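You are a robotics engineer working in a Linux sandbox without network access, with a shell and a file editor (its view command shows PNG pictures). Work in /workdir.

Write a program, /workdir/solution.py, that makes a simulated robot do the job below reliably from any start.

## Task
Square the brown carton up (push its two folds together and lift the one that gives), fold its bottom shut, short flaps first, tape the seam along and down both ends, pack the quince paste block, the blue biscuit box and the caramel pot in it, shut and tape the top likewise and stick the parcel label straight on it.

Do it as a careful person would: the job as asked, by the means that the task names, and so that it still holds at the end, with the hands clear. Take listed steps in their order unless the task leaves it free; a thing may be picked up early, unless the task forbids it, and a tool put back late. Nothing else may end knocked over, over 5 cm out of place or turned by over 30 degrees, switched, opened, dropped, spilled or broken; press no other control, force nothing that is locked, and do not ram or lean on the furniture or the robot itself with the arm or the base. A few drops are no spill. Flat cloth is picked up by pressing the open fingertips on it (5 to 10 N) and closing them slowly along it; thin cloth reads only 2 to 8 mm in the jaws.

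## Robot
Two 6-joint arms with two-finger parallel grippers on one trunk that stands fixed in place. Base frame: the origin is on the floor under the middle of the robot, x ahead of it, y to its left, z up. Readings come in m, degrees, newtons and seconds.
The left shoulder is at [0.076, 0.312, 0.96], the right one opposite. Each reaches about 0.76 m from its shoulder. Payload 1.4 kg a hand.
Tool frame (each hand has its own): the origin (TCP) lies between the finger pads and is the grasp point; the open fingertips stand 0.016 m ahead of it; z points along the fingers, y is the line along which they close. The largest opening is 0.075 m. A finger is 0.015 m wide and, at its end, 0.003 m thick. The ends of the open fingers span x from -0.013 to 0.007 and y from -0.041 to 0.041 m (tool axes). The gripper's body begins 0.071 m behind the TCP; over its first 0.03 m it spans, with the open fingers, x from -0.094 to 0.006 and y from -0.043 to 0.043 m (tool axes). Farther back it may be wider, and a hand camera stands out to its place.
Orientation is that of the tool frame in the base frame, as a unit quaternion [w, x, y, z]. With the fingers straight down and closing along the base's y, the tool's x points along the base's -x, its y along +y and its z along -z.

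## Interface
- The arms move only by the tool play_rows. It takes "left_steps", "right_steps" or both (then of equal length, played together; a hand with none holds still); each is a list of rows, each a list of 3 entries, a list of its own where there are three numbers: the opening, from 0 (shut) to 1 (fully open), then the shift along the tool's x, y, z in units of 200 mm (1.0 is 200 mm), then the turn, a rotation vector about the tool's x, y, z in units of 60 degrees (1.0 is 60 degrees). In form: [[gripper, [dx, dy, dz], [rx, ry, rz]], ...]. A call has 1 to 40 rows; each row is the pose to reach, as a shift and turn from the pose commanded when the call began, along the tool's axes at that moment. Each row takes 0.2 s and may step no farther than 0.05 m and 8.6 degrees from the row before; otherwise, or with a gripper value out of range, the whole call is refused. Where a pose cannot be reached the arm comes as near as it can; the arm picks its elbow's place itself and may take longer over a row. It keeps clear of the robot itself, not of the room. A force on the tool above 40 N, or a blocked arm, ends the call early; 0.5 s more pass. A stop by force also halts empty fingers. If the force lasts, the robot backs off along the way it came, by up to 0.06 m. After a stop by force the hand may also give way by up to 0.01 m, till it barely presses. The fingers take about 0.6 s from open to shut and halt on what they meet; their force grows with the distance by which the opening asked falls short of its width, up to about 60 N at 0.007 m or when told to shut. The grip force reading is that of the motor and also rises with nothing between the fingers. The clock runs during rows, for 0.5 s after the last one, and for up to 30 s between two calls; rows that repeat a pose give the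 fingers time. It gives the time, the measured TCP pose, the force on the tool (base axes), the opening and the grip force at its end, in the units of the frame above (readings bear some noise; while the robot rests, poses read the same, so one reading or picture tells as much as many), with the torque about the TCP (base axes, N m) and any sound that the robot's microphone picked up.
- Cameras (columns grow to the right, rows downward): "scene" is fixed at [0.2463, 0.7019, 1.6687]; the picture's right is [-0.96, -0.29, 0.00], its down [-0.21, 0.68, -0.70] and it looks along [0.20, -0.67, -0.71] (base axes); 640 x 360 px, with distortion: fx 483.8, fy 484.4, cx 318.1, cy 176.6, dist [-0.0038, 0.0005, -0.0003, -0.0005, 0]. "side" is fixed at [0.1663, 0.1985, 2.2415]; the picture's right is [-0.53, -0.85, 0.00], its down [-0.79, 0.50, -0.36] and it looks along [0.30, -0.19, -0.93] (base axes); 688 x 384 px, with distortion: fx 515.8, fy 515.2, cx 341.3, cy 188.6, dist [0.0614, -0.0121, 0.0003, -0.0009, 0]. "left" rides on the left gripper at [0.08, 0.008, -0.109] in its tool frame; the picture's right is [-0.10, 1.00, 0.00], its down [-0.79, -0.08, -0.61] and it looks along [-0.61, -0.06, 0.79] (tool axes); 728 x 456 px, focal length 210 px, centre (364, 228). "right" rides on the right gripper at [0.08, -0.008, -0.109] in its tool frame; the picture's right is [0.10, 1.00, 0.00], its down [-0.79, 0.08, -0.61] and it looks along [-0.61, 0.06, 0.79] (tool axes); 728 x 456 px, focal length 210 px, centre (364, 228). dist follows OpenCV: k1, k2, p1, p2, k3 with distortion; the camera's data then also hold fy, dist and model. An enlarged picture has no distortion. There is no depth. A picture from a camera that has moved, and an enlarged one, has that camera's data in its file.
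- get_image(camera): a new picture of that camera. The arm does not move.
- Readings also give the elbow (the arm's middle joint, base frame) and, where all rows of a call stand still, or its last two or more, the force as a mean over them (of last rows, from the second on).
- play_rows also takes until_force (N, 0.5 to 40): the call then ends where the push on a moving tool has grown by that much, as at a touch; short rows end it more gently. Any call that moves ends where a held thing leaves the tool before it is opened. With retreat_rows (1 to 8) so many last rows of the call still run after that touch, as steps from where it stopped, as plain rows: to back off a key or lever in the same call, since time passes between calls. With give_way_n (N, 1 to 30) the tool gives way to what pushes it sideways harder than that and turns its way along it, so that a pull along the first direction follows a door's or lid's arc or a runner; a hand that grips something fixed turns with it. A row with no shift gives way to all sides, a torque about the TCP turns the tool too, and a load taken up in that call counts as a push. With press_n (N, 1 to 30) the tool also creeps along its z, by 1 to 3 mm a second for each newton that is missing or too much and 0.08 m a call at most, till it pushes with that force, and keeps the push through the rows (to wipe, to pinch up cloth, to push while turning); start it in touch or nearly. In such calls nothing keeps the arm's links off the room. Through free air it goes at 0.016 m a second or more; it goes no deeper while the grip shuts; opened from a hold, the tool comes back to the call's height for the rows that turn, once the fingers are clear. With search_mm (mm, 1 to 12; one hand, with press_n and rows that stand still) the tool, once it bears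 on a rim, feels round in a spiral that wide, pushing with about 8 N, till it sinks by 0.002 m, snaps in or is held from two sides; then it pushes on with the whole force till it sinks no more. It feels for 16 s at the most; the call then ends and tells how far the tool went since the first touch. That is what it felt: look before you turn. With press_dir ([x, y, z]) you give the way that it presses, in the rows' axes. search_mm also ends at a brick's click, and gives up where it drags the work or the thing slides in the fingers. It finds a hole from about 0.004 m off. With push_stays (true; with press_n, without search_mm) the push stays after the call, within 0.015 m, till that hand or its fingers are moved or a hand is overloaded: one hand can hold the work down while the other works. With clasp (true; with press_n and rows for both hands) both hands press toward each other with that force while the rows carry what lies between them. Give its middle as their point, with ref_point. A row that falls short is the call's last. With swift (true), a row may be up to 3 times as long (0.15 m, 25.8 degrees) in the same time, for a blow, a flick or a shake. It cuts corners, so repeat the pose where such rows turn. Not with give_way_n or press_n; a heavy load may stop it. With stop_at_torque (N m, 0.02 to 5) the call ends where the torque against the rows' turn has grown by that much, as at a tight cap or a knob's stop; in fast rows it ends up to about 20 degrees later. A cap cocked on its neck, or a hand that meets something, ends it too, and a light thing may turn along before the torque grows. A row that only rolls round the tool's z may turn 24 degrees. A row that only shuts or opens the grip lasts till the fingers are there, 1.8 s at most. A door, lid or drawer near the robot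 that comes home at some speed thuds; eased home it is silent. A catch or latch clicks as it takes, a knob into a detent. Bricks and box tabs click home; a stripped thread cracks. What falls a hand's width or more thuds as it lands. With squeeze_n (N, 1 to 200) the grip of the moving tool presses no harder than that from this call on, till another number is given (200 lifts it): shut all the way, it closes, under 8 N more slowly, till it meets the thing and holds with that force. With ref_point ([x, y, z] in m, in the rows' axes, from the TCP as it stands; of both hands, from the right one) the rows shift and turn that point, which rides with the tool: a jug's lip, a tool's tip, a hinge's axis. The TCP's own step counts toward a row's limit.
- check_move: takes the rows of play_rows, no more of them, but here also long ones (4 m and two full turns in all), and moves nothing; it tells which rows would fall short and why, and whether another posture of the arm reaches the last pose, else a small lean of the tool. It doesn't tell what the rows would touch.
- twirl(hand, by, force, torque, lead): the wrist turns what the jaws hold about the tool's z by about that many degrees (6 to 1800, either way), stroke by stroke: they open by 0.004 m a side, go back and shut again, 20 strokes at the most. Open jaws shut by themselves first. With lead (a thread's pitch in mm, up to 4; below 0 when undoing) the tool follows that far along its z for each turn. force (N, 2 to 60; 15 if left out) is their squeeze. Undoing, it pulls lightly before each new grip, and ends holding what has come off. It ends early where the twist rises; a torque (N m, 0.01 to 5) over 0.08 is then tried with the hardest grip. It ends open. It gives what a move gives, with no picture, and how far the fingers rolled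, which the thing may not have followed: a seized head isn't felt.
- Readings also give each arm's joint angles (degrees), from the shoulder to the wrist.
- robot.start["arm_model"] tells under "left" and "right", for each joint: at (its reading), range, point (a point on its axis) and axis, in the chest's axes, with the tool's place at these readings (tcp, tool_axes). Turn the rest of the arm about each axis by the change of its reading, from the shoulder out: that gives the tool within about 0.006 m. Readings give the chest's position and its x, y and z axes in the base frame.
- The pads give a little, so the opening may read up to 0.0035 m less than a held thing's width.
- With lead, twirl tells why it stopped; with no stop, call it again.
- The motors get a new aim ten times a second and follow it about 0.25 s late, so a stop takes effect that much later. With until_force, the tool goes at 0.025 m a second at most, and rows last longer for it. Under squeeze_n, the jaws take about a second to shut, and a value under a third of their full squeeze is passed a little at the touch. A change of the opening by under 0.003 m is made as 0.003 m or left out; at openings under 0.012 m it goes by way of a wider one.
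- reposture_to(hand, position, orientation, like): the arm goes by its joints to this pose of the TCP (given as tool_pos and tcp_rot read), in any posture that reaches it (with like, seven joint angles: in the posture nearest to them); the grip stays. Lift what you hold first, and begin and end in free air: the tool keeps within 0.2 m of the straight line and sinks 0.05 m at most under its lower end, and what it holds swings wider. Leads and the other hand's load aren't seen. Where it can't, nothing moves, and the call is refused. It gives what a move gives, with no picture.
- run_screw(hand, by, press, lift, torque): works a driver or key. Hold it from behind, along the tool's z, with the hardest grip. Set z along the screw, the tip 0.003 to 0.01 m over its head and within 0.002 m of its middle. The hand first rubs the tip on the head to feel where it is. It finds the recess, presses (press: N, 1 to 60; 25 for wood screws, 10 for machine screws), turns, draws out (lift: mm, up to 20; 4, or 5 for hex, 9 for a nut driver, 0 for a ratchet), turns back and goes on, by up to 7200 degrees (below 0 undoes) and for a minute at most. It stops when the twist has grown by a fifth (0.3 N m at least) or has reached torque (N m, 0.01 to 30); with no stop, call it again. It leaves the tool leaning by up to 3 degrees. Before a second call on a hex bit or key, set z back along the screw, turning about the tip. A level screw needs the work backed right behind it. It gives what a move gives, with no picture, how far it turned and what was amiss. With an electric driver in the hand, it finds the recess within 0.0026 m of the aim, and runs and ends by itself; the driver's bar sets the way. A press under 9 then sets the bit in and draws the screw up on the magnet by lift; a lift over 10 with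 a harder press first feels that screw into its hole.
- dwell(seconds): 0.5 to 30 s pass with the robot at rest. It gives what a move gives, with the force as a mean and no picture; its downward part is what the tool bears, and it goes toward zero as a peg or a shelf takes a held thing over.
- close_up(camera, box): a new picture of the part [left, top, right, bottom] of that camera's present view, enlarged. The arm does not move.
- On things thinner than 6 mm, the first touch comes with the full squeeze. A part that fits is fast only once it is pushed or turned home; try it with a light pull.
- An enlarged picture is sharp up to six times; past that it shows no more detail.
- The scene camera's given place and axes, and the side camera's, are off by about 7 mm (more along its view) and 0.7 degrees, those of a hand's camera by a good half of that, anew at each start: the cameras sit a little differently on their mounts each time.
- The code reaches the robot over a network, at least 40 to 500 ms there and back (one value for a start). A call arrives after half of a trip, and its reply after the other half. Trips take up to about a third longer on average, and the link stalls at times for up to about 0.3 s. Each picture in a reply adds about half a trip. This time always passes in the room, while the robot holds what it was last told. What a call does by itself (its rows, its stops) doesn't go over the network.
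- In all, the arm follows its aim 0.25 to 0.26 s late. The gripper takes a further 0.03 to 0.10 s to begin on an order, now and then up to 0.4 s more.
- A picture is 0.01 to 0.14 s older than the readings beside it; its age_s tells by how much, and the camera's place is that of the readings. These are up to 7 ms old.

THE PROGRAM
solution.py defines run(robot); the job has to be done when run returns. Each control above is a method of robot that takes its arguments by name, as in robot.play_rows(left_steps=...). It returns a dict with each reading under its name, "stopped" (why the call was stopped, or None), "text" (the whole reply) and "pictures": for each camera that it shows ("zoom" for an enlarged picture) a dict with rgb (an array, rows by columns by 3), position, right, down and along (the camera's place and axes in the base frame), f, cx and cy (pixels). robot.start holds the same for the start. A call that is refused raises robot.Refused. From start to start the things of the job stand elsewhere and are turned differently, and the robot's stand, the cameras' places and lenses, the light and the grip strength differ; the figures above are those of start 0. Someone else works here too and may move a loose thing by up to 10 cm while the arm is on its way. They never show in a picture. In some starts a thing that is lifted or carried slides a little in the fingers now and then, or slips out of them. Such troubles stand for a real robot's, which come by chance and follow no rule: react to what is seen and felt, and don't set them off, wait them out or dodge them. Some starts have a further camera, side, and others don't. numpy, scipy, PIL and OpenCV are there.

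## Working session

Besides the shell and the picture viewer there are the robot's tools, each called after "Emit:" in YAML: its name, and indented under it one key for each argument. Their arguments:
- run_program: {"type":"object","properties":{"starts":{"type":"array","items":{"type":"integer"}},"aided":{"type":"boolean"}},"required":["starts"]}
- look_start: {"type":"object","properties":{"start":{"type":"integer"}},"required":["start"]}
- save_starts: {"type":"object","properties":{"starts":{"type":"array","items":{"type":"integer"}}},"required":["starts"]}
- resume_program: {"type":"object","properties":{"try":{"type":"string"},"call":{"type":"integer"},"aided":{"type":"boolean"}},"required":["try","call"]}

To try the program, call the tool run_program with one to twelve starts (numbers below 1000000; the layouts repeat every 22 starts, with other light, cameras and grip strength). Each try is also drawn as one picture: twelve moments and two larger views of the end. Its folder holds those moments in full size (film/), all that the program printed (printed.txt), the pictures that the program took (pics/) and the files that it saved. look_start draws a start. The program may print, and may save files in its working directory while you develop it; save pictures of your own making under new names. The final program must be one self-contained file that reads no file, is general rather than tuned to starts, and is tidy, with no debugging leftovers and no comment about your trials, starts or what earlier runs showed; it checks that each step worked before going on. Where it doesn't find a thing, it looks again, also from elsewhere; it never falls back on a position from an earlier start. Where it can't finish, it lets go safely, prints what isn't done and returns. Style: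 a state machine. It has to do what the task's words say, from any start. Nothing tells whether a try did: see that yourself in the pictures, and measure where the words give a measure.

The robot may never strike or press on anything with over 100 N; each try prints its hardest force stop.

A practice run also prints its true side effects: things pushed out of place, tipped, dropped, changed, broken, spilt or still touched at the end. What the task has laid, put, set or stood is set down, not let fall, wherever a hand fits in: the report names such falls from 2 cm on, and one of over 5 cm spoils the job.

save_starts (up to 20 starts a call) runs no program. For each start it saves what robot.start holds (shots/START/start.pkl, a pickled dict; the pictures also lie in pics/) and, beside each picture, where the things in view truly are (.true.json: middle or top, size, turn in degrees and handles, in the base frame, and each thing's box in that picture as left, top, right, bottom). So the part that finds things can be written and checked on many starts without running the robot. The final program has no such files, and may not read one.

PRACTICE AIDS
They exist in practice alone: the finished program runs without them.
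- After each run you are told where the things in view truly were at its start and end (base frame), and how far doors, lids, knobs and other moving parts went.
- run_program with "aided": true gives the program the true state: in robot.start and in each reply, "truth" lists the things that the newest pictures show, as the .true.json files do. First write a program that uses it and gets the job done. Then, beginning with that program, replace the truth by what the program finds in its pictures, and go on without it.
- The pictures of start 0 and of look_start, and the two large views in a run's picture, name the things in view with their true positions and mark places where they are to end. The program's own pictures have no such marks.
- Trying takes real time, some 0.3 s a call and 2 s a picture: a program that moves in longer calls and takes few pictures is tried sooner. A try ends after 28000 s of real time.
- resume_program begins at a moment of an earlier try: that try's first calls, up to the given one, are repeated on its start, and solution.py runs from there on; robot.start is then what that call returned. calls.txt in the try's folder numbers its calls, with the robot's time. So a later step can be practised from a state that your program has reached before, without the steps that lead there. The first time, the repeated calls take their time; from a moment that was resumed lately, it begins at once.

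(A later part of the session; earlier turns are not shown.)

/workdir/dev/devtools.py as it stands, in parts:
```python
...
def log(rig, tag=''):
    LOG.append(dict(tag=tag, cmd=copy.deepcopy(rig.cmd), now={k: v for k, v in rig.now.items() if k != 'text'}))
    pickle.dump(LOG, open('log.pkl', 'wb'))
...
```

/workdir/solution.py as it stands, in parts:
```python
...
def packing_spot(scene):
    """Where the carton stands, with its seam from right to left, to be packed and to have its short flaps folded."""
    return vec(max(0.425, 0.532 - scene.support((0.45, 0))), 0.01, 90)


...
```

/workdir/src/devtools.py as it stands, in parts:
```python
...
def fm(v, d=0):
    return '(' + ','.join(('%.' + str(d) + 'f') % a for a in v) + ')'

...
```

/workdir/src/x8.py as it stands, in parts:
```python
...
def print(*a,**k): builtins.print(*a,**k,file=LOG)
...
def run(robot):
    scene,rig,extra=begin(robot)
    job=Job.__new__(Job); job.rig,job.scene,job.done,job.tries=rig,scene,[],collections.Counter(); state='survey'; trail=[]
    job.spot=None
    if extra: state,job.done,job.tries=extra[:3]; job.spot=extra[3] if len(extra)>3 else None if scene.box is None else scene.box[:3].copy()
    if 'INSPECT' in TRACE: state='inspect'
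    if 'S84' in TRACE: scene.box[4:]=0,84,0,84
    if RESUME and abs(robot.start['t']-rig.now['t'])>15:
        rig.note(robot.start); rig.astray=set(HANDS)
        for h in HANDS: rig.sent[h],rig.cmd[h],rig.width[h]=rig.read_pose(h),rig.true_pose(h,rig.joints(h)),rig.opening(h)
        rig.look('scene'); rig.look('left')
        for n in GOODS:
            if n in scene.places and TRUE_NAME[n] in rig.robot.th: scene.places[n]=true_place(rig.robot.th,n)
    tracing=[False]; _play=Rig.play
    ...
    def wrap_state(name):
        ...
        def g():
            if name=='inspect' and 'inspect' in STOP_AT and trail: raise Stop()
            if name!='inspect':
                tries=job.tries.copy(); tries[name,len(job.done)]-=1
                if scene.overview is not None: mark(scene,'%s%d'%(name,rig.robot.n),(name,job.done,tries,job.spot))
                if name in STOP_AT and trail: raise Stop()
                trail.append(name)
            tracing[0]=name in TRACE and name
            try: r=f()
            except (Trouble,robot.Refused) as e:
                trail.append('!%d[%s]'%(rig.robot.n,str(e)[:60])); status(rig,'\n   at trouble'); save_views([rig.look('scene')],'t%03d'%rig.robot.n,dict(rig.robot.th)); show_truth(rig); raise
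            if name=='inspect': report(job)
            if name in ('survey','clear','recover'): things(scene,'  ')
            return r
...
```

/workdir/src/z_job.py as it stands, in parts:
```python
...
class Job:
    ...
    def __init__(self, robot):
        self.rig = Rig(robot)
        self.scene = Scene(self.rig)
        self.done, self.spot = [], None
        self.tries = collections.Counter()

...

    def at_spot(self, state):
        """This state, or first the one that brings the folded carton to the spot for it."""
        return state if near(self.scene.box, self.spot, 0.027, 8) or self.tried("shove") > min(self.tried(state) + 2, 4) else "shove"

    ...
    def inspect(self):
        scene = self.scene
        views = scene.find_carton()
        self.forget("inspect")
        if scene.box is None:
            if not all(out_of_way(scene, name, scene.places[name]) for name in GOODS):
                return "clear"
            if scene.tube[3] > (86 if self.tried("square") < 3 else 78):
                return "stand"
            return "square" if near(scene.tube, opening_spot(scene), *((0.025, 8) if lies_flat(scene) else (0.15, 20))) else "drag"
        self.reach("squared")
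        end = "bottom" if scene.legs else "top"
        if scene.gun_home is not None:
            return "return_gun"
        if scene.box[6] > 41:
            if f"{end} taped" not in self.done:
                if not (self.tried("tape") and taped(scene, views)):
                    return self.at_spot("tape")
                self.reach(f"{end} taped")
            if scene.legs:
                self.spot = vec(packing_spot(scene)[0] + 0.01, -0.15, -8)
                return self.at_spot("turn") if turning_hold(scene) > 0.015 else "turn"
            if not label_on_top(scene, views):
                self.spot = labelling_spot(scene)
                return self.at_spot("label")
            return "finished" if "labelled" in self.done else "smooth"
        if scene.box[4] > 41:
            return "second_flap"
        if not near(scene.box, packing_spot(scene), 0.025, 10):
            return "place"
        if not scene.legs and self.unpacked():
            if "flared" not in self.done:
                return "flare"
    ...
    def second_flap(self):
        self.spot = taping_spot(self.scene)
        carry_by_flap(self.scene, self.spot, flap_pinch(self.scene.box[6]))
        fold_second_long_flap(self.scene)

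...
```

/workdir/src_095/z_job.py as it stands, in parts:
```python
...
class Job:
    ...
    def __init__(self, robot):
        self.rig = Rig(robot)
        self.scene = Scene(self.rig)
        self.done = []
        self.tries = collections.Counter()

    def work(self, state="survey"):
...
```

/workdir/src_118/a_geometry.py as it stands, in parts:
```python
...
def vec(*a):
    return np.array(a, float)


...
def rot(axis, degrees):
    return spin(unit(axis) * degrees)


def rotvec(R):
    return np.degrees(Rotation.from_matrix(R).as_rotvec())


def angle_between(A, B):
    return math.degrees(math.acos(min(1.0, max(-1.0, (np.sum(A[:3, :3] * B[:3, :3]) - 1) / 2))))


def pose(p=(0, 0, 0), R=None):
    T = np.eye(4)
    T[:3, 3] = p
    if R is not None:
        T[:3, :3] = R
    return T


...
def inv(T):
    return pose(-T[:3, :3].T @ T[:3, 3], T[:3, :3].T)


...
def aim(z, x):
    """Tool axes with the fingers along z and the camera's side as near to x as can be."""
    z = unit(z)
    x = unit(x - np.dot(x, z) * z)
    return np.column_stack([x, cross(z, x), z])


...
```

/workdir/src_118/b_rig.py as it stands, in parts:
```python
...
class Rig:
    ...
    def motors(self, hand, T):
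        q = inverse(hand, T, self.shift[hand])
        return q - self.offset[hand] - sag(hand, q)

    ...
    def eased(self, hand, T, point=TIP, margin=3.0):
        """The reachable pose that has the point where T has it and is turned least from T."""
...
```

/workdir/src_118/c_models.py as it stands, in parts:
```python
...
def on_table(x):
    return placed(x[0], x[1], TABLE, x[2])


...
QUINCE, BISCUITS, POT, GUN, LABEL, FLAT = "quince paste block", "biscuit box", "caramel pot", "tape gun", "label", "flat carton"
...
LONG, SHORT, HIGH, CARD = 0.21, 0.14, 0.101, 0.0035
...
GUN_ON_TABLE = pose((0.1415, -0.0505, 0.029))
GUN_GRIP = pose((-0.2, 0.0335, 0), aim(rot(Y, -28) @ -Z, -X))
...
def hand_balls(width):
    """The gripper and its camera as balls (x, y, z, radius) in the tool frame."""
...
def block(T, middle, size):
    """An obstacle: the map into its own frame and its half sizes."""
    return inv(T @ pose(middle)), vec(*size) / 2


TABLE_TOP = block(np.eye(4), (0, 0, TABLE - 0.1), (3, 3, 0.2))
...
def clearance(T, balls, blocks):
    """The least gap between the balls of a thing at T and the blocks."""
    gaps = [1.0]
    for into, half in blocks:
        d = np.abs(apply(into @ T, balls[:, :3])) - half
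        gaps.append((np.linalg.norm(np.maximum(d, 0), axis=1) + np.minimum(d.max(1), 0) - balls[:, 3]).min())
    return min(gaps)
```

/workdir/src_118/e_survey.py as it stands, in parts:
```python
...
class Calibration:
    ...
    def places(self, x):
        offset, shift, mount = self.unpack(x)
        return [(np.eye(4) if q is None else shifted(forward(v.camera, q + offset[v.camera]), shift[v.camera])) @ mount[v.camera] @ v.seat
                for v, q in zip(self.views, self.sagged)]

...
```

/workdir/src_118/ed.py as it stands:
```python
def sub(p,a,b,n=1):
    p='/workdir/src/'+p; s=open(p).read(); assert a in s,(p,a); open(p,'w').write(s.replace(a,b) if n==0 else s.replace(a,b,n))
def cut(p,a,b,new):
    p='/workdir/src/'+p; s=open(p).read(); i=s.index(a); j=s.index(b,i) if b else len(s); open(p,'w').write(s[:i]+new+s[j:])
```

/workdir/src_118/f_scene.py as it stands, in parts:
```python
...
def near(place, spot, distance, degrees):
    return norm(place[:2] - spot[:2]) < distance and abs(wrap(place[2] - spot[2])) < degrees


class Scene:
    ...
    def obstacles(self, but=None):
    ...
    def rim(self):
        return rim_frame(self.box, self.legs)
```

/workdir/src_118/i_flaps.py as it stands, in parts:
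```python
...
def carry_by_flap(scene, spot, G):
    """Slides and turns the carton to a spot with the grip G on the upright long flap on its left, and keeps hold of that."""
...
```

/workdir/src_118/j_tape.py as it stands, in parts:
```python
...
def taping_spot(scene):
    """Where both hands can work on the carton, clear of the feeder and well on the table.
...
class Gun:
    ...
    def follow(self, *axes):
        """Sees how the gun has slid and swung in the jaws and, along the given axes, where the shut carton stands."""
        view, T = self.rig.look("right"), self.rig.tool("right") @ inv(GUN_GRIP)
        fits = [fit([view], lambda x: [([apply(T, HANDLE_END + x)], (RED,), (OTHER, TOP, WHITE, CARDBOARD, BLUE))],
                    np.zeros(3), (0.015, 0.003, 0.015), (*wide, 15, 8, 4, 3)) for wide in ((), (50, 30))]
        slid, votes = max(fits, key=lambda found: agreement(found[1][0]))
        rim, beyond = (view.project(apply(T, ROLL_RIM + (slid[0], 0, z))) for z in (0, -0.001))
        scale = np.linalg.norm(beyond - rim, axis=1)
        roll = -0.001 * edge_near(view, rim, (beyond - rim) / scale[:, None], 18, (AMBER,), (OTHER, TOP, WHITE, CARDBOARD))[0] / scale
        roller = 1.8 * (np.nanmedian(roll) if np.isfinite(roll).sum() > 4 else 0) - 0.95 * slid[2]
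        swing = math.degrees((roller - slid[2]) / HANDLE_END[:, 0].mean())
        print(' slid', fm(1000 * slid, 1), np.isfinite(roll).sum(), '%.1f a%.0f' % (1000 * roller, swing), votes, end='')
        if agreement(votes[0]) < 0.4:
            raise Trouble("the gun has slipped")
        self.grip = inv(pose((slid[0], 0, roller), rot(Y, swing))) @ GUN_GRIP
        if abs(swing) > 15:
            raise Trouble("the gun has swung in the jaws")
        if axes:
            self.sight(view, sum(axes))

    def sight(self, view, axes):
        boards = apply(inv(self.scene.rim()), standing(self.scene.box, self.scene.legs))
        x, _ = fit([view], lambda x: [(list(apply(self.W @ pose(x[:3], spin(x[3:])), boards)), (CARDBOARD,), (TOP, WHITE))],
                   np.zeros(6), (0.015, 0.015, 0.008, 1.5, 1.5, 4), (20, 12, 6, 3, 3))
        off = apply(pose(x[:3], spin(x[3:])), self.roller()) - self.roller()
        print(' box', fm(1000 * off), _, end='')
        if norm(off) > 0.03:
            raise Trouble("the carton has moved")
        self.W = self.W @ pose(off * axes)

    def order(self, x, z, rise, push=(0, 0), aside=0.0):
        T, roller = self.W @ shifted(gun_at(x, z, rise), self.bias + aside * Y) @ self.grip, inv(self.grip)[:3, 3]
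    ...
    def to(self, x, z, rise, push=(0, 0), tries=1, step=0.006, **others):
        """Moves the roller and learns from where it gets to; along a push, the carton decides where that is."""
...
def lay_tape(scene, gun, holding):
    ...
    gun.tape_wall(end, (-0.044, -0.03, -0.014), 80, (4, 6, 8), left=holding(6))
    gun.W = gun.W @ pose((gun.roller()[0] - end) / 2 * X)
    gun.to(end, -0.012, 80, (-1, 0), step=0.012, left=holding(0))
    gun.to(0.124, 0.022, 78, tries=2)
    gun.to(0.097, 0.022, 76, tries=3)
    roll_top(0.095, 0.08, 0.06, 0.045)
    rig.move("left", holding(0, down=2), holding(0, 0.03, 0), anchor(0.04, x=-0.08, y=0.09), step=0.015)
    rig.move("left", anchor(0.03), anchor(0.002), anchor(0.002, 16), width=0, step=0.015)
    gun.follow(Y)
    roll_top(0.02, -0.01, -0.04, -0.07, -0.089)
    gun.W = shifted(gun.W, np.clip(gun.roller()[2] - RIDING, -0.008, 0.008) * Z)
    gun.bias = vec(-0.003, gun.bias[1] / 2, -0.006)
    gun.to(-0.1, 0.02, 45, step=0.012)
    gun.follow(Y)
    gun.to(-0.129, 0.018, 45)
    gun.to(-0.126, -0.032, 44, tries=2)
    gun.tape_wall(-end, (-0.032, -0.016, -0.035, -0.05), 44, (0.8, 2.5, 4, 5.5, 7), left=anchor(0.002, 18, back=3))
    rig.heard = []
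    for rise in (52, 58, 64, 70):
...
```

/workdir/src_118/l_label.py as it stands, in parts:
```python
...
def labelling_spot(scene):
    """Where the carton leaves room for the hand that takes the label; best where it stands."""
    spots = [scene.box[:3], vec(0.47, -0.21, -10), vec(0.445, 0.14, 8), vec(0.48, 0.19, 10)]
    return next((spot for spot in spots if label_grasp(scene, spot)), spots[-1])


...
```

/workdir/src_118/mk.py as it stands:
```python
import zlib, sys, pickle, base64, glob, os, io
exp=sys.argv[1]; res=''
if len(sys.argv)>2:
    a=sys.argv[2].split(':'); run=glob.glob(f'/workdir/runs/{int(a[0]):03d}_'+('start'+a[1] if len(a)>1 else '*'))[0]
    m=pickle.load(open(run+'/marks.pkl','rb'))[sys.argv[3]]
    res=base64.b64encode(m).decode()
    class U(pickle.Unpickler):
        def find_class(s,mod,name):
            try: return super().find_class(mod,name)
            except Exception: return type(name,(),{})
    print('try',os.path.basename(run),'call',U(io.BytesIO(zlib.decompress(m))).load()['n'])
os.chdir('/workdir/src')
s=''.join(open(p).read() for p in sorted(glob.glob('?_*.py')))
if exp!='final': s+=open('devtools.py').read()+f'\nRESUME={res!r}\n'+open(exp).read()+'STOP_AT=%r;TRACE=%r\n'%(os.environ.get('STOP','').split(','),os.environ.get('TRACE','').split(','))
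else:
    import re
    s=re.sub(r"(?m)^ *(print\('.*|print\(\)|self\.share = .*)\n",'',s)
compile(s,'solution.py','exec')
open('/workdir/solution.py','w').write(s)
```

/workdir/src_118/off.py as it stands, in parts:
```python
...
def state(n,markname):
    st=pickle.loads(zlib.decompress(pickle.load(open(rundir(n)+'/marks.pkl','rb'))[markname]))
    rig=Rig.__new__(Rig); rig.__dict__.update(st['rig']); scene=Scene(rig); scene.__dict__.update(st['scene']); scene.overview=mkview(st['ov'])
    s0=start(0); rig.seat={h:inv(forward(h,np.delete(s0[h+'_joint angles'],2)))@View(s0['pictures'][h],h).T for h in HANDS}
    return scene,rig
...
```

```bash
cd /workdir/runs; python3 - <<'E'
import glob,re
for d in sorted(glob.glob('1[01][0-9]_*')+glob.glob('122_*')):
    try: s=open(d+'/log.txt').read()
    except: continue
    for m in re.finditer(r'slid (\S+) \d+ (\S+) a(\S+) \[\[[^\]]*\]\] box (\S+) \[\[[^\]]*\]\] R(\(-\d+,-?\d+,-?\d+\))T(\S+)\n -129,18(.*?)\n   taped',s,re.S):
        t=m.group(7); t=re.sub(r'\s+\[\d+ play_rows\] heard: ([a-z, ]+)\n',lambda k:' <'+k.group(1)+'>',t); t=re.sub(r' -12[06],','  ',t)
        if d[:3]>='112': print(d[:3],d[9:],m.group(1),m.group(4),m.group(5),m.group(6),t[14:230].replace('\n',' '))
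E
```

```text
112 45 (4.0,-0.7,-3.8) (-1,-1,-0) (-101,6,18) (-101,6,18,42,1,-1)  -32(-127,2,-35)15  -32(-119,-2,-37)15  -32(-119,-1,-32)15  -32(-117,-2,-30)15  -32(-117,-2,-30)16  -32(-117,-1,-31)16  -16(-116,1,-20)16  -16(-115,1,-16)17  -35(-115,3,-27)18  -35(-114,3,-29)18  -35(-110,2,-28)18  -
112 45 (4.4,-0.6,-5.5) (-4,-1,-1) (-99,7,19) (-96,7,21,42,1,-1)  -32(-129,-0,-35)16  -32(-124,-1,-36)16  -32(-123,-1,-35)16  -32(-123,-2,-32)17  -32(-123,-1,-33)17  -16(-122,-2,-19)18  -35(-123,2,-32)19  -50(-123,5,-45)20  -50(-123,3,-47)20 <snap>  -50(-125,5,-51)0
112 47 (0.5,-1.2,8.0) (-2,-1,-0) (-102,9,17) (-103,9,16,43,-0,-1)  -32(-127,0,-31)16  -32(-120,1,-30)16  -32(-118,-0,-29)16  -32(-118,1,-31)17  -32(-118,1,-31)17  -16(-118,-1,-23)17  -16(-118,-2,-18)18  -35(-118,2,-27)18  -35(-118,2,-33)18  -50(-118,1,-49)19 <snap>  -50(-120,-1,-56
112 47 (0.2,-1.3,12.4) (-2,-0,-1) (-102,6,16) (-104,6,15,43,-0,-1)  -32(-127,-1,-34)14  -32(-120,-1,-33)14  -32(-119,-0,-32)14  -32(-118,-2,-32)15  -32(-119,-1,-33)15  -16(-118,-1,-17)16  -35(-119,4,-31)16  -35(-119,4,-32)16  -35(-119,2,-33)16  -50(-120,-2,-53)18 <snap>  -50(-120,-1
112 49 (-0.5,0.5,7.0) (-2,-2,-0) (-101,7,16) (-103,5,17,43,1,-1)  -32(-130,-0,-35)14  -32(-120,-0,-35)14  -32(-119,-1,-33)14  -32(-119,-2,-33)15  -32(-118,-2,-33)15  -16(-118,0,-17)16  -35(-118,4,-28)17  -35(-118,4,-30)17  -35(-118,3,-32)17  -50(-119,-2,-51)18 <snap>  -50(-120,-1,
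112 49 (-3.8,0.3,8.1) (-1,-1,-0) (-102,8,16) (-105,6,18,43,1,-1)  -32(-128,-1,-34)15  -32(-118,-1,-32)15  -32(-118,-0,-31)16  -32(-117,-1,-32)16  -16(-117,-1,-18)16  -35(-118,3,-31)17  -50(-119,0,-53)18 <snap, rip, snap, rip, snap, rip, snap>  -50(-119,0,-52)3
112 50 (1.2,0.5,-1.6) (-1,0,-0) (-101,6,18) (-101,5,19,43,0,-1)  -32(-129,-0,-35)14  -32(-120,0,-34)14  -32(-120,1,-34)14  -32(-119,-1,-32)15  -32(-118,-1,-31)15  -16(-118,-2,-17)16  -35(-118,2,-28)16  -35(-118,1,-34)16  -50(-118,1,-48)17 <snap>  -50(-121,2,-52)0
112 50 (1.6,0.2,0.4) (-3,-2,-1) (-99,8,19) (-98,7,21,43,0,-1)  -32(-128,2,-35)14  -32(-122,-0,-34)14  -32(-122,-1,-32)14  -32(-121,-1,-33)15  -32(-120,-1,-31)15  -16(-120,-1,-19)16  -35(-121,2,-31)16  -50(-122,3,-49)17 <snap>  -50(-123,2,-48)0
112 54 (-2.0,-1.1,-0.3) (1,-1,-1) (-100,7,20) (-102,7,18,43,1,-0)  -32(-129,1,-36)16  -32(-126,0,-36)16  -32(-119,-1,-31)16  -32(-119,-1,-31)16  -32(-118,-2,-30)17  -32(-117,-0,-32)17  -16(-117,-0,-19)17  -35(-117,1,-29)17  -35(-117,1,-34)17  -50(-117,1,-49)18  -32(-116,-1,-38)18  
112 54 (-2.0,-1.0,-0.0) (-5,-1,-1) (-101,7,16) (-97,7,18,43,0,-1)  -32(-127,-1,-33)14  -32(-125,-0,-36)14  -32(-124,0,-34)14  -32(-124,-1,-33)15  -32(-123,-1,-33)15  -16(-123,-1,-17)16  -35(-124,4,-32)17  -50(-125,3,-47)18 <snap>  -50(-126,3,-48)0
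112 55 (-1.4,-0.2,3.4) (-4,-3,-1) (-102,7,14) (-103,6,18,43,1,-1)  -32(-128,0,-30)13  -32(-120,0,-30)13  -32(-120,0,-32)13  -32(-120,-0,-33)14  -32(-120,-0,-33)14  -16(-120,-0,-19)15  -35(-119,1,-28)16  -35(-119,1,-31)16  -50(-119,2,-48)17 <snap>  -50(-122,-0,-56)0
112 55 (-1.9,0.2,0.9) (-3,-1,-1) (-100,7,17) (-100,8,16,43,1,-1)   -32(-126,-0,-33)14  -32(-121,-1,-34)14  -32(-121,-0,-34)14  -32(-121,1,-32)15  -32(-121,0,-31)15  -16(-120,-0,-15)16  -35(-121,2,-32)17  -50(-122,1,-51)19 <snap>  -50(-122,1,-51)0
112 60 (7.8,-0.4,0.1) (1,5,-1) (-102,4,20) (-104,4,17,43,1,-1)  -32(-131,-2,-38)13  -32(-127,0,-36)13  -32(-119,-1,-33)13  -32(-118,-1,-32)13  -32(-118,-0,-32)14  -32(-117,-0,-30)14  -16(-117,-0,-17)14  -35(-117,2,-28)14  -35(-117,2,-32)14  -50(-117,3,-49)15  -32(-117,-5,-40)15 
112 60 (-1.4,-0.8,3.4) (-8,1,-1) (-102,4,16) (-100,2,16,43,1,-0)  -32(-127,-1,-34)15  -32(-124,-0,-36)15  -32(-123,-0,-35)15  -32(-123,-1,-33)16  -32(-122,-1,-32)16  -16(-122,-1,-17)17  -35(-123,2,-30)18  -35(-122,3,-32)18  -50(-124,1,-51)19 <snap, rip, snap>  -50(-125,3,-50)1
112 63 (-1.6,0.7,-4.4) (-6,-3,-1) (-100,8,17) (-100,6,20,43,0,-1)  -32(-128,2,-28)14  -32(-121,-0,-32)14  -32(-121,-1,-32)14  -32(-121,-1,-34)15  -32(-120,-2,-35)15  -16(-120,-1,-19)16  -35(-120,3,-27)17  -35(-120,3,-28)17  -35(-120,3,-32)17  -50(-121,2,-53)18 <snap>  -50(-124,-2,-
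112 63 (1.4,0.9,-0.6) (-4,-0,-1) (-100,4,19) (-99,5,18,43,1,-1)  -32(-126,0,-34)15  -32(-124,-1,-36)15  -32(-124,-1,-34)15  -32(-124,-1,-34)16  -32(-124,-2,-34)16  -16(-123,1,-16)17  -35(-123,3,-30)17  -35(-124,3,-34)17  -50(-124,1,-49)18 <snap, rip, snap>  -50(-124,1,-50)1
112 64 (-0.8,1.0,3.8) (-1,2,-1) (-102,5,16) (-102,5,15,43,-0,-1)  -32(-128,0,-35)14  -32(-119,-2,-34)14  -32(-119,-1,-32)14  -32(-118,-1,-32)15  -32(-118,-1,-33)15  -16(-117,-1,-18)15  -35(-117,2,-28)15  -35(-117,2,-32)15  -50(-117,1,-48)16  -32(-116,-3,-38)16  -32(-116,-4,-36)17 
112 64 (-1.3,0.8,1.5) (-4,-0,-1) (-100,6,17) (-102,5,17,43,1,-1)  -32(-126,-1,-34)15  -32(-120,0,-32)15  -32(-119,-1,-30)15  -32(-119,-2,-32)16  -32(-118,-0,-33)16  -16(-117,-1,-17)17  -35(-118,1,-32)17  -50(-118,2,-50)19 <snap, rip, snap>  -50(-120,3,-49)1
112 74 (3.6,-0.2,5.1) (1,-2,-0) (-102,9,17) (-107,9,21,43,1,-2)  -32(-127,0,-31)14  -32(-117,-2,-30)14  -32(-115,-3,-30)14  -32(-114,-0,-31)15  -32(-115,-0,-32)15  -16(-114,-0,-20)16  -16(-114,-1,-19)16  -35(-114,2,-26)17  -35(-114,3,-31)17  -35(-114,2,-32)17  -50(-115,0,-52)18 <
112 74 (0.3,-0.5,2.1) (-1,-2,-0) (-101,8,16) (-102,8,18,43,1,-1)  -32(-128,-0,-34)14  -32(-119,-2,-32)14  -32(-119,-2,-33)14  -32(-118,-2,-33)15  -32(-118,-2,-34)15  -16(-117,-0,-15)16  -35(-117,5,-29)17  -35(-118,4,-33)17  -50(-119,1,-50)18 <snap, rip, snap>  -50(-119,1,-51)1
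112 90 (0.2,0.4,-0.2) (-4,-2,-0) (-101,7,17) (-101,5,19,43,0,-1)  -32(-129,0,-33)15  -32(-120,-2,-35)15  -32(-121,-0,-35)15  -32(-119,-2,-33)16  -32(-119,-2,-31)16  -16(-119,-0,-17)17  -35(-118,2,-27)18  -35(-118,3,-30)18  -35(-118,2,-33)18  -50(-118,1,-49)19 <snap>  -50(-121,1,-5
112 90 (7.7,1.3,7.1) (-4,0,-1) (-102,6,16) (-101,4,17,43,0,-1)  -32(-129,1,-34)14  -32(-120,-1,-33)14  -32(-120,-1,-34)14  -32(-120,-1,-33)15  -32(-120,-2,-34)15  -16(-119,0,-15)16  -35(-120,3,-32)17  -50(-122,3,-50)18 <snap>  -50(-123,3,-50)0
112 97 (-0.3,-0.9,3.9) (-0,2,0) (-104,6,17) (-104,5,17,43,1,-1)  -32(-128,-1,-35)13  -32(-121,1,-35)13  -32(-120,-0,-34)13  -32(-120,0,-33)14  -32(-120,1,-29)14  -16(-120,-2,-18)15  -35(-119,1,-26)15  -35(-120,2,-32)15  -50(-120,1,-49)16 <snap>  -50(-121,1,-56)0
112 97 (0.5,-1.4,12.9) (-2,1,-0) (-102,6,17) (-102,6,17,42,-0,-1)  -32(-127,-0,-35)16  -32(-121,-2,-34)16  -32(-121,-1,-34)16  -32(-121,-1,-33)17  -32(-120,1,-30)17  -16(-119,-0,-17)17  -35(-120,3,-32)17  -50(-122,3,-49)19 <snap>  -50(-122,3,-49)0
118 112 (-0.0,0.5,6.9) (-3,-3,-1) (-101,7,18) (-103,6,19,43,-0,-1)  -32(-130,-1,-35)15  -32(-126,-2,-36)15  -32(-119,1,-31)15  -32(-118,1,-32)15  -32(-117,-0,-30)16  -32(-117,-1,-29)16  -16(-116,-1,-20)17  -35(-117,0,-29)18  -35(-117,2,-35)18  -50(-117,1,-48)19 <snap>  -50(-118,5,-5
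118 112 (1.5,-0.4,12.3) (-2,-1,-1) (-101,5,18) (-103,6,18,44,1,-1)  -32(-129,1,-34)14  -32(-119,-3,-34)14  -32(-119,-0,-33)14  -32(-118,0,-33)15  -32(-118,-1,-32)15  -16(-116,-2,-17)16  -35(-118,3,-29)17  -35(-117,2,-33)17  -50(-119,-0,-51)18 <snap, rip, snap>  -50(-119,1,-51)1
118 113 (-1.8,-2.0,7.7) (-1,1,-0) (-103,1,16) (-105,-0,15,43,0,-0)  -32(-129,-0,-34)15  -32(-119,-2,-35)15  -32(-119,-0,-34)15  -32(-119,-0,-34)16  -32(-118,-1,-33)16  -16(-119,-0,-16)17  -35(-118,3,-25)18  -35(-118,2,-29)18  -35(-118,1,-34)18  -50(-118,0,-51)19 <snap>  -50(-120,0,-
118 113 (-1.9,-2.1,11.0) (-1,2,-0) (-100,6,17) (-100,6,17,43,1,-1)  -32(-127,1,-33)14  -32(-121,-2,-34)14  -32(-121,-1,-34)14  -32(-120,-2,-33)15  -32(-120,-2,-33)15  -16(-119,-1,-15)16  -35(-119,4,-29)17  -35(-120,4,-34)17  -50(-121,2,-51)19 <snap>  -50(-122,2,-49)0
118 114 (3.0,-0.8,1.0) (1,2,-0) (-103,5,16) (-107,4,13,44,0,-0)  -32(-129,0,-35)13  -32(-119,-1,-33)13  -32(-118,-1,-32)13  -32(-117,-0,-31)14  -32(-116,-0,-30)14  -16(-117,-0,-20)14  -35(-116,1,-29)14  -35(-116,1,-33)14  -50(-117,-0,-49)15  -32(-117,-1,-39)15  -32(-116,-1,-36)15
118 114 (4.2,-0.6,-0.5) (-6,1,-1) (-102,4,15) (-97,3,15,43,0,-0)  -32(-127,-1,-33)15  -32(-126,-1,-39)15  -32(-125,0,-32)15  -32(-125,-1,-33)16  -32(-124,-1,-33)16  -16(-124,-1,-20)16  -35(-124,2,-28)16  -35(-124,2,-33)16  -50(-125,1,-52)18 <snap>  -50(-127,2,-51)0
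118 115 (0.7,0.2,0.8) (-3,-3,-1) (-101,7,16) (-101,5,18,43,0,-1)  -32(-128,-2,-35)14  -32(-120,-0,-35)14  -32(-119,-1,-33)14  -32(-119,-2,-33)15  -32(-119,-2,-33)15  -16(-119,1,-16)16  -35(-118,2,-25)17  -35(-119,3,-31)17  -50(-119,2,-50)18 <snap>  -50(-121,2,-55)0
118 115 (2.0,-0.6,-1.5) (0,0,0) (-106,6,14) (-110,7,17,43,1,-1)  -32(-126,2,-33)14  -32(-117,-3,-32)14  -32(-117,-2,-32)14  -32(-117,-1,-33)15  -32(-116,-0,-33)15  -16(-115,-0,-15)16  -35(-116,4,-31)17  -35(-117,4,-33)17  -50(-118,-1,-53)18 <snap>  -50(-117,1,-51)0
118 116 (1.8,-0.1,-2.3) (-2,-0,-0) (-100,6,15) (-101,7,16,43,1,-1)  -32(-127,-1,-30)15  -32(-120,1,-32)15  -32(-120,1,-31)15  -32(-119,-0,-32)16  -32(-119,-1,-33)16  -16(-118,-2,-20)17  -16(-118,-3,-18)17  -35(-118,3,-28)18  -35(-118,3,-31)18  -50(-118,1,-48)19 <snap>  -50(-120,3,-5
118 116 (1.5,-0.2,3.6) (-4,-1,-1) (-102,7,15) (-102,6,19,43,1,-1)  -32(-127,1,-32)15  -32(-121,-3,-36)15  -32(-121,-2,-34)15  -32(-120,-1,-31)16  -32(-119,-0,-33)16  -16(-119,0,-18)17  -35(-120,4,-28)18  -35(-120,3,-32)18  -50(-121,-1,-52)19 <snap>  -50(-123,1,-52)0
118 117 (-5.7,-2.5,-2.1) (-3,-5,-1) (-98,7,17) (-96,6,22,43,2,-0)  -32(-128,-1,-31)12  -32(-128,2,-37)12  -32(-128,1,-36)13  -32(-128,0,-36)13  -32(-127,-0,-32)13  -16(-127,-1,-14)14  -35(-127,0,-27)15  -35(-128,1,-33)15  -50(-128,1,-50)16 <snap>  -50(-129,2,-53)0
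118 117 (-1.9,-2.2,2.1) (-3,-1,-1) (-100,7,19) (-97,8,20,43,1,-1)  -32(-128,-1,-33)15  -32(-128,1,-38)15  -32(-129,1,-35)15  -32(-129,-0,-34)16  -32(-128,-2,-32)16  -16(-128,-4,-21)16  -16(-128,-2,-18)17  -35(-128,5,-27)17  -35(-128,6,-31)17  -35(-128,5,-31)17  -50(-128,-3,-52)19 <
118 118 (7.3,-0.5,12.4) (0,1,-0) (-105,5,14) (-107,6,18,44,1,-2)  -32(-127,-0,-29)13  -32(-118,-0,-28)13  -32(-117,-1,-33)13  -32(-116,-2,-33)14  -32(-116,-2,-32)14  -16(-116,0,-20)15  -35(-115,4,-27)16  -35(-116,4,-28)16  -35(-116,3,-33)16  -50(-117,-0,-49)17 <snap>  -50(-120,-2,
118 118 (8.2,0.8,18.7) (2,-2,0) (-102,2,11) (-112,10,10,45,1,-1)  -32(-126,-0,-33)13  -32(-115,-2,-28)13  -32(-112,-2,-29)13  -32(-113,-1,-32)14  -32(-112,-1,-33)14  -16(-112,-1,-18)15  -35(-112,2,-30)15  -35(-112,1,-34)15  -50(-113,4,-49)16  -50(-113,4,-49)16 <snap, rip, snap>  -
118 119 (-1.3,-0.8,2.0) (6,4,-0) (-101,1,20) (-101,4,19,42,0,-1)  -32(-130,0,-36)13  -32(-127,1,-34)13  -32(-122,-1,-37)13  -32(-121,-1,-33)13  -32(-121,-0,-33)14  -32(-120,0,-31)14  -16(-120,-1,-19)14  -35(-120,3,-27)14  -35(-120,3,-30)14  -35(-120,3,-30)14  -50(-121,1,-51)15  -3
118 119 (-1.0,-1.1,-0.9) (1,1,0) (-102,6,17) (-102,6,15,42,1,-1)  -32(-128,-2,-35)13  -32(-122,-1,-34)13  -32(-121,-1,-33)13  -32(-120,-1,-31)14  -32(-120,-1,-31)14  -16(-119,-1,-18)14  -35(-119,3,-29)14  -35(-120,5,-34)14  -35(-120,2,-34)15 <snap, rip>  -50(-121,0,-50)16 <snap>  
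118 120 (-4.2,-1.0,-3.7) (1,-0,-1) (-100,5,18) (-101,7,16,43,0,-1)  -32(-130,-1,-37)14  -32(-127,-0,-38)14  -32(-123,0,-34)14  -32(-124,1,-35)14  -32(-122,0,-32)15  -32(-122,-0,-33)15  -16(-122,-0,-18)16  -35(-122,2,-27)16  -35(-122,2,-31)16  -50(-122,1,-49)17 <snap>  -50(-124,2,-53
118 120 (-3.3,-1.8,-2.0) (-6,-0,-1) (-99,7,18) (-92,6,21,42,0,-1)  -32(-127,-2,-35)15  -32(-130,1,-41)15  -32(-130,0,-36)15 <snap, rip>  -32(-129,-1,-34)16  -32(-129,-1,-33)16  -16(-128,-1,-16)16  -35(-129,2,-30)16  -35(-129,2,-32)16  -50(-130,0,-53)18 <snap>  -50(-132,1,-50)0
118 121 (-2.0,-1.9,3.2) (-4,-3,-1) (-101,7,17) (-102,6,17,43,-0,-1)  -32(-128,1,-32)13  -32(-121,-2,-33)13  -32(-121,-2,-35)13  -32(-120,-2,-33)14  -32(-121,0,-34)14  -16(-120,-0,-17)15  -35(-120,3,-26)16  -35(-120,3,-30)16  -35(-120,2,-32)16  -50(-121,-1,-51)17 <snap>  -50(-122,-1,-
118 122 (1.6,-0.3,3.9) (-4,-2,-1) (-103,8,16) (-103,7,19,43,0,-1)  -32(-127,0,-33)15  -32(-119,-2,-33)15  -32(-120,-2,-33)15  -32(-119,-2,-32)16  -32(-119,-1,-32)16  -16(-119,0,-20)17  -16(-118,1,-17)17  -35(-118,3,-24)18  -35(-118,3,-31)18  -50(-119,2,-50)19 <snap>  -50(-120,2,-53
118 122 (-0.5,0.6,2.4) (-0,1,0) (-103,7,15) (-104,7,16,43,1,-1)  -32(-125,1,-33)15  -32(-119,-2,-32)15  -32(-119,-2,-35)15  -32(-119,-2,-33)16  -32(-119,-2,-34)16  -16(-117,2,-13)17  -35(-119,5,-31)18  -35(-119,3,-34)18  -50(-119,1,-51)20 <snap, rip, snap>  -50(-120,-1,-50)1
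118 123 (0.7,-0.6,0.6) (-2,-2,-0) (-101,7,16) (-104,5,18,43,1,-1)  -32(-127,1,-31)15  -32(-119,-1,-31)15  -32(-120,-1,-33)15  -32(-119,-1,-33)16  -32(-119,-1,-34)16  -16(-119,-2,-18)17  -35(-118,3,-27)18  -35(-119,3,-30)18  -35(-119,3,-34)18  -50(-119,0,-50)19 <snap>  -50(-121,1,-5
118 123 (0.6,-0.2,0.3) (0,0,0) (-103,5,15) (-105,6,17,43,1,-1)  -32(-127,-1,-33)14  -32(-118,-0,-31)14  -32(-118,-2,-33)14  -32(-118,-1,-33)15  -32(-117,-2,-34)15  -16(-117,-1,-17)16  -35(-117,4,-30)16  -35(-118,4,-32)16  -50(-119,1,-52)18 <snap, rip, snap>  -50(-119,1,-50)1
122 120 (-2.1,-1.4,-0.8) (-6,-3,-1) (-101,5,17) (-96,3,21,44,1,-0)  -32(-128,2,-33)15  -32(-129,2,-40)15 <snap, rip>  -32(-128,-1,-37)16  -32(-127,-2,-35)16  -16(-128,-2,-16)17  -35(-128,2,-30)18  -35(-128,2,-34)18  -50(-129,2,-51)19 <snap>  -50(-131,2,-50)0
```

```bash
cd /workdir/src; cat > /tmp/e.py <<'E'
from ed import *
sub('j_tape.py','''        if axes:
            self.sight(view, sum(axes))

    def sight(self, view, axes):
''','''        return self.sight(view, sum(axes)) if axes else None

    def sight(self, view, axes):
        """How far the carton is seen to stand off its supposed place, which is corrected along the axes."""
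''')
sub('j_tape.py','''        self.W = self.W @ pose(off * axes)
''','''        self.W = self.W @ pose(off * axes)
        return off
''')
sub('j_tape.py','''    gun.follow(Y)
    gun.to(-0.129, 0.018, 45)
''','''    nearer = np.clip(gun.follow(Y)[0], -0.007, 0)
    gun.W = gun.W @ pose(nearer * X)
    gun.to(-0.129, 0.018, 45)
''')
sub('z_job.py','''        self.done, self.spot = [], None
''','''        self.done = []
        self.spot = self.taping_spot = None     # where the carton is to go next, and where it is taped
''')
sub('z_job.py','''    def at_spot(self, state):
        """This state, or first the one that brings the folded carton to the spot for it."""
        return state if near(self.scene.box, self.spot, 0.027, 8)''','''    def at_spot(self, spot, state):
        """This state, or first the one that brings the folded carton to the spot for it."""
        self.spot = spot
        return state if near(self.scene.box, spot, 0.027, 8)''')
sub('z_job.py','self.at_spot("tape")','self.at_spot(self.taping_spot, "tape")')
sub('z_job.py','''                self.spot = vec(packing_spot(scene)[0] + 0.01, -0.15, -8)
                return self.at_spot("turn") if''','''                roomy = vec(packing_spot(scene)[0] + 0.01, -0.15, -8)
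                return self.at_spot(roomy, "turn") if''')
sub('z_job.py','''                self.spot = labelling_spot(scene)
                return self.at_spot("label")''','''                return self.at_spot(labelling_spot(scene), "label")''')
sub('z_job.py','''        self.spot = taping_spot(self.scene)
        carry_by_flap(self.scene, self.spot,''','''        self.taping_spot = taping_spot(self.scene)
        carry_by_flap(self.scene, self.taping_spot,''')
sub('z_job.py','''            self.spot = taping_spot(self.scene)
            self.forget''','''            self.forget''')
sub('x8.py',"    if 'INSPECT' in TRACE","    job.taping_spot=extra[4] if extra and len(extra)>4 else job.spot\n    if 'INSPECT' in TRACE")
sub('x8.py',"tries,job.spot))","tries,job.spot,job.taping_spot))")
E
PYTHONPATH=. python3 /tmp/e.py; TRACE=INSPECT,ONLY,D:1,D:0.6,D:1:0.15:0.03:64:0,D:1:-0.14:0.03:45:0 python3 mk.py x8.py 118:121 tape476
```

```text
try 118_start121 call 476
```

Emit:
resume_program:
  try: "118_start121"
  call: 476
  aided: true

```text
start 121: the program ran to its end; ended at 886 s after 116 calls; force stops 0; side effects: none; picture: runs/123_start121/film.png
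truly, at the start (base frame, m): brown carton middle [0.486, -0.162, 0.742], turned -90.0 degrees; quince paste block middle [0.439, 0.041, 0.758], turned -58.0 degrees; brown carton inside top [0.441, -0.161, 0.813], turned -90.0 degrees; blue biscuit box middle [0.517, 0.211, 0.761], turned 54.0 degrees; caramel pot middle [0.538, 0.083, 0.764], turned 161.0 degrees; parcel label middle [0.696, 0.039, 0.815], turned -100.0 degrees; brown carton left bottom flap middle [0.404, -0.126, 0.748], turned to 0.0 degrees (shut 90.0, open 0.0); brown carton front bottom flap middle [0.399, -0.161, 0.742], turned to 0.0 degrees (shut 90.0, open 0.0); brown carton back bottom flap middle [0.399, -0.301, 0.751], turned to 0.0 degrees (shut 90.0, open 0.0); brown carton left wall middle [0.486, -0.127, 0.748], turned to 2.0 degrees (shut 90.0, open 0.0); brown carton right bottom flap middle [0.402, -0.336, 0.744], turned to -0.0 degrees (shut 90.0, open 0.0); brown carton back wall middle [0.485, -0.302, 0.751], turned to 178.0 degrees (shut 90.0, open 0.0); brown carton left top flap middle [0.568, -0.127, 0.748], turned to 0.0 degrees (shut 90.0, open 0.0); brown carton right wall middle [0.485, -0.337, 0.744], turned to 2.0 degrees (shut 90.0, open 0.0); brown carton front top flap middle [0.572, -0.162, 0.742], turned to 0.0 degrees (shut 90.0, open 0.0); brown carton back top flap middle [0.571, -0.302, 0.751], turned to 0.0 degrees (shut 90.0, open 0.0)
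truly, at the end (base frame, m): brown carton middle [0.371, 0.102, 0.792], turned 39.0 degrees; quince paste block middle [0.431, 0.057, 0.806], turned -141.0 degrees; caramel pot middle [0.366, -0.001, 0.771], turned 169.0 degrees; parcel label middle [0.696, 0.039, 0.815], turned -100.0 degrees; brown carton front top flap middle [0.388, 0.081, 0.866], turned to 49.7 degrees (shut 90.0, open 0.0); brown carton right top flap middle [0.472, 0.091, 0.841], turned to 87.1 degrees (shut 90.0, open 0.0); brown carton back top flap middle [0.445, 0.013, 0.865], turned to 51.4 degrees (shut 90.0, open 0.0); brown carton left top flap middle [0.361, 0.002, 0.841], turned to 87.0 degrees (shut 90.0, open 0.0); brown carton right wall middle [0.5, 0.113, 0.792], turned to 89.5 degrees (shut 90.0, open 0.0); brown carton left wall middle [0.333, -0.021, 0.792], turned to 89.5 degrees (shut 90.0, open 0.0); brown carton back wall middle [0.462, -0.009, 0.792], turned to 90.5 degrees (shut 90.0, open 0.0)
truly, parts that move: brown carton left bottom flap turns from 90 (shut) to 0 (open) degrees: 0 at the start, 0 to 117.6 on the way, 89.7 at the end; brown carton front bottom flap turns from 90 (shut) to 0 (open) degrees: 0 at the start, -1.2 to 90.4 on the way, 90 at the end; brown carton back bottom flap turns from 90 (shut) to 0 (open) degrees: 0 at the start, -12.2 to 90.4 on the way, 90 at the end; brown carton left wall turns from 90 (shut) to 0 (open) degrees: 2 at the start, 2 to 135 on the way, 89.5 at the end; brown carton right bottom flap turns from 90 (shut) to 0 (open) degrees: -0 at the start, -0 to 115.5 on the way, 89.7 at the end; brown carton back wall turns from 90 (shut) to 0 (open) degrees: 178 at the start, 45 to 178 on the way, 90.5 at the end; brown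 carton left top flap turns from 90 (shut) to 0 (open) degrees: 0 at the start, -73.5 to 117.5 on the way, 87 at the end; brown carton right wall turns from 90 (shut) to 0 (open) degrees: 2 at the start, 2 to 135 on the way, 89.5 at the end
smooth run 12 6
```

```bash
cd /workdir/runs; grep -v -E "^   (goods|taped|confirm)| T: sq|^$" 123_start121/log.txt | cut -c1-200
```

```text
   box (477,-174,-11,90,52,87,50,87) e (6,-5,-0,-1,3,-9,-0,-5)  a0.97
MARK return_gun480 t746
   gun (670,-191,804)y-62 r-24 p25 0.89
MARK shove486 t747
   box (462,-29,29,90,52,87,50,87) e (6,-6,-0,0,-0,-9,-1,-5)  a0.95
MARK return_gun499 t770
   gun (660,-174,768)y-75 r1 p0 e(8,-10,-1)(6,-10,-0) tilt0 0.90
MARK shove505 t772
   box (415,49,40,89,52,87,50,87) e (6,-5,-0,2,1,-7,-1,-8)  a0.96
MARK return_gun518 t796
   gun (660,-173,768)y-75 r1 p1 e(8,-9,-1)(7,-10,-0) tilt0 0.91
MARK shove524 t797
   box (415,48,40,89,52,87,50,87) e (6,-5,-0,1,1,-6,-1,-9)  a0.97
MARK return_gun536 t818
   gun (660,-173,768)y-75 r1 p1 e(8,-9,-1)(7,-9,-1) tilt0 0.91
MARK shove542 t819
   box (416,48,40,89,52,87,50,87) e (6,-5,-0,1,1,-6,-1,-8)  a0.96
MARK return_gun554 t840
   gun (660,-173,768)y-75 r1 p1 e(8,-9,-1)(7,-9,-0) tilt0 0.91
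MARK shove560 t842
   box (416,47,39,89,51,87,50,87) e (6,-6,-0,2,1,-6,-2,-8)  a0.96
MARK return_gun574 t864
   gun (660,-173,768)y-75 r1 p1 e(8,-9,-1)(7,-9,-0) tilt0 0.91
MARK shove580 t865
   box (417,46,39,89,51,87,50,87) e (6,-5,-0,1,1,-6,-1,-7)  a0.97
Given up at 'return_gun'. Not done: top taped, labelled.
```

```bash
cd /workdir/src; cat > /tmp/t4.py <<'E'
exec(open('/workdir/src/off.py').read())
scene,rig=state('123:121','shove505'); S=on_table(scene.places[GUN]); print(scene.places[GUN],scene.gun_home,rig.shift)
roll=block(S, (0.0325, 0.0075, 0.029), (0.1, 0.1, 0.05)); box=block(scene.rim(), (0, 0, -0.1), (LONG + 0.008, SHORT + 0.008, 0.21))
for cam in (X,-X):
  for tilt in range(-50,51,10):
    G=GUN_ON_TABLE @ pose(GUN_GRIP[:3, 3], rot(Y, tilt) @ aim(-Z, cam)); T=rig.eased('right',S@G)
    print(cam[0],tilt,fm(rig.motors('right',S@G)),'%.0f'%angle_between(T,S@G),fm(rotvec((inv(S@G)@T)[:3,:3])),fm([1000*clearance(T,hand_balls(0.048),b) for b in ([roll],[box],scene.obstacles(GUN),[TABLE_TOP])]))
E
python3 /tmp/t4.py
```

```text
[  0.6602  -0.1733 -74.6607] [ 0.5421 -0.5488 25.9049] {'left': array([ 0.0139, -0.0006,  0.0072]), 'right': array([-0.0019, -0.0052,  0.0074])}
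1.0 -50 (33,95,-84,92,137,-67) 23 (22,-4,-4) (17,-64,49,-2)
1.0 -40 (31,93,-71,88,128,-73) 21 (20,-4,-4) (20,-52,46,2)
1.0 -30 (29,90,-61,86,119,-77) 19 (19,-4,-3) (23,-50,40,2)
1.0 -20 (27,88,-52,84,110,-80) 18 (17,-3,-3) (26,-44,41,3)
1.0 -10 (25,87,-46,83,100,-83) 16 (16,-2,-3) (30,-34,41,4)
1.0 0 (22,86,-41,82,90,-86) 15 (15,-2,-3) (34,-20,46,5)
1.0 10 (20,85,-39,82,80,-89) 14 (14,-1,-2) (31,-6,55,5)
1.0 20 (17,85,-38,82,70,-92) 14 (14,-0,-2) (25,9,64,5)
1.0 30 (14,86,-39,83,60,-95) 14 (14,0,-2) (12,21,73,6)
1.0 40 (11,87,-43,85,50,-99) 14 (14,1,-2) (-7,33,82,7)
1.0 50 (9,89,-50,88,40,-103) 15 (15,1,-2) (-9,47,84,9)
-1.0 -50 (27,89,-63,93,139,105) 18 (-17,4,3) (15,-33,55,8)
-1.0 -40 (25,87,-53,89,130,100) 17 (-16,2,2) (16,-31,62,7)
-1.0 -30 (22,86,-46,86,120,95) 16 (-15,2,2) (15,-31,62,6)
-1.0 -20 (20,85,-41,84,110,92) 15 (-15,1,2) (10,-20,66,5)
-1.0 -10 (17,85,-39,83,100,89) 14 (-14,0,2) (3,-3,75,5)
-1.0 0 (14,86,-38,82,90,86) 14 (-14,-0,2) (-4,12,88,6)
-1.0 10 (11,87,-40,82,80,83) 15 (-14,-1,3) (-8,25,92,4)
-1.0 20 (9,88,-44,82,70,80) 15 (-15,-1,3) (-10,41,91,3)
-1.0 30 (7,90,-49,83,60,77) 16 (-16,-2,3) (-20,56,91,3)
-1.0 40 (5,93,-57,84,51,73) 18 (-17,-3,3) (-32,54,90,3)
-1.0 50 (3,95,-67,87,41,69) 19 (-19,-3,3) (-32,51,91,-2)
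```

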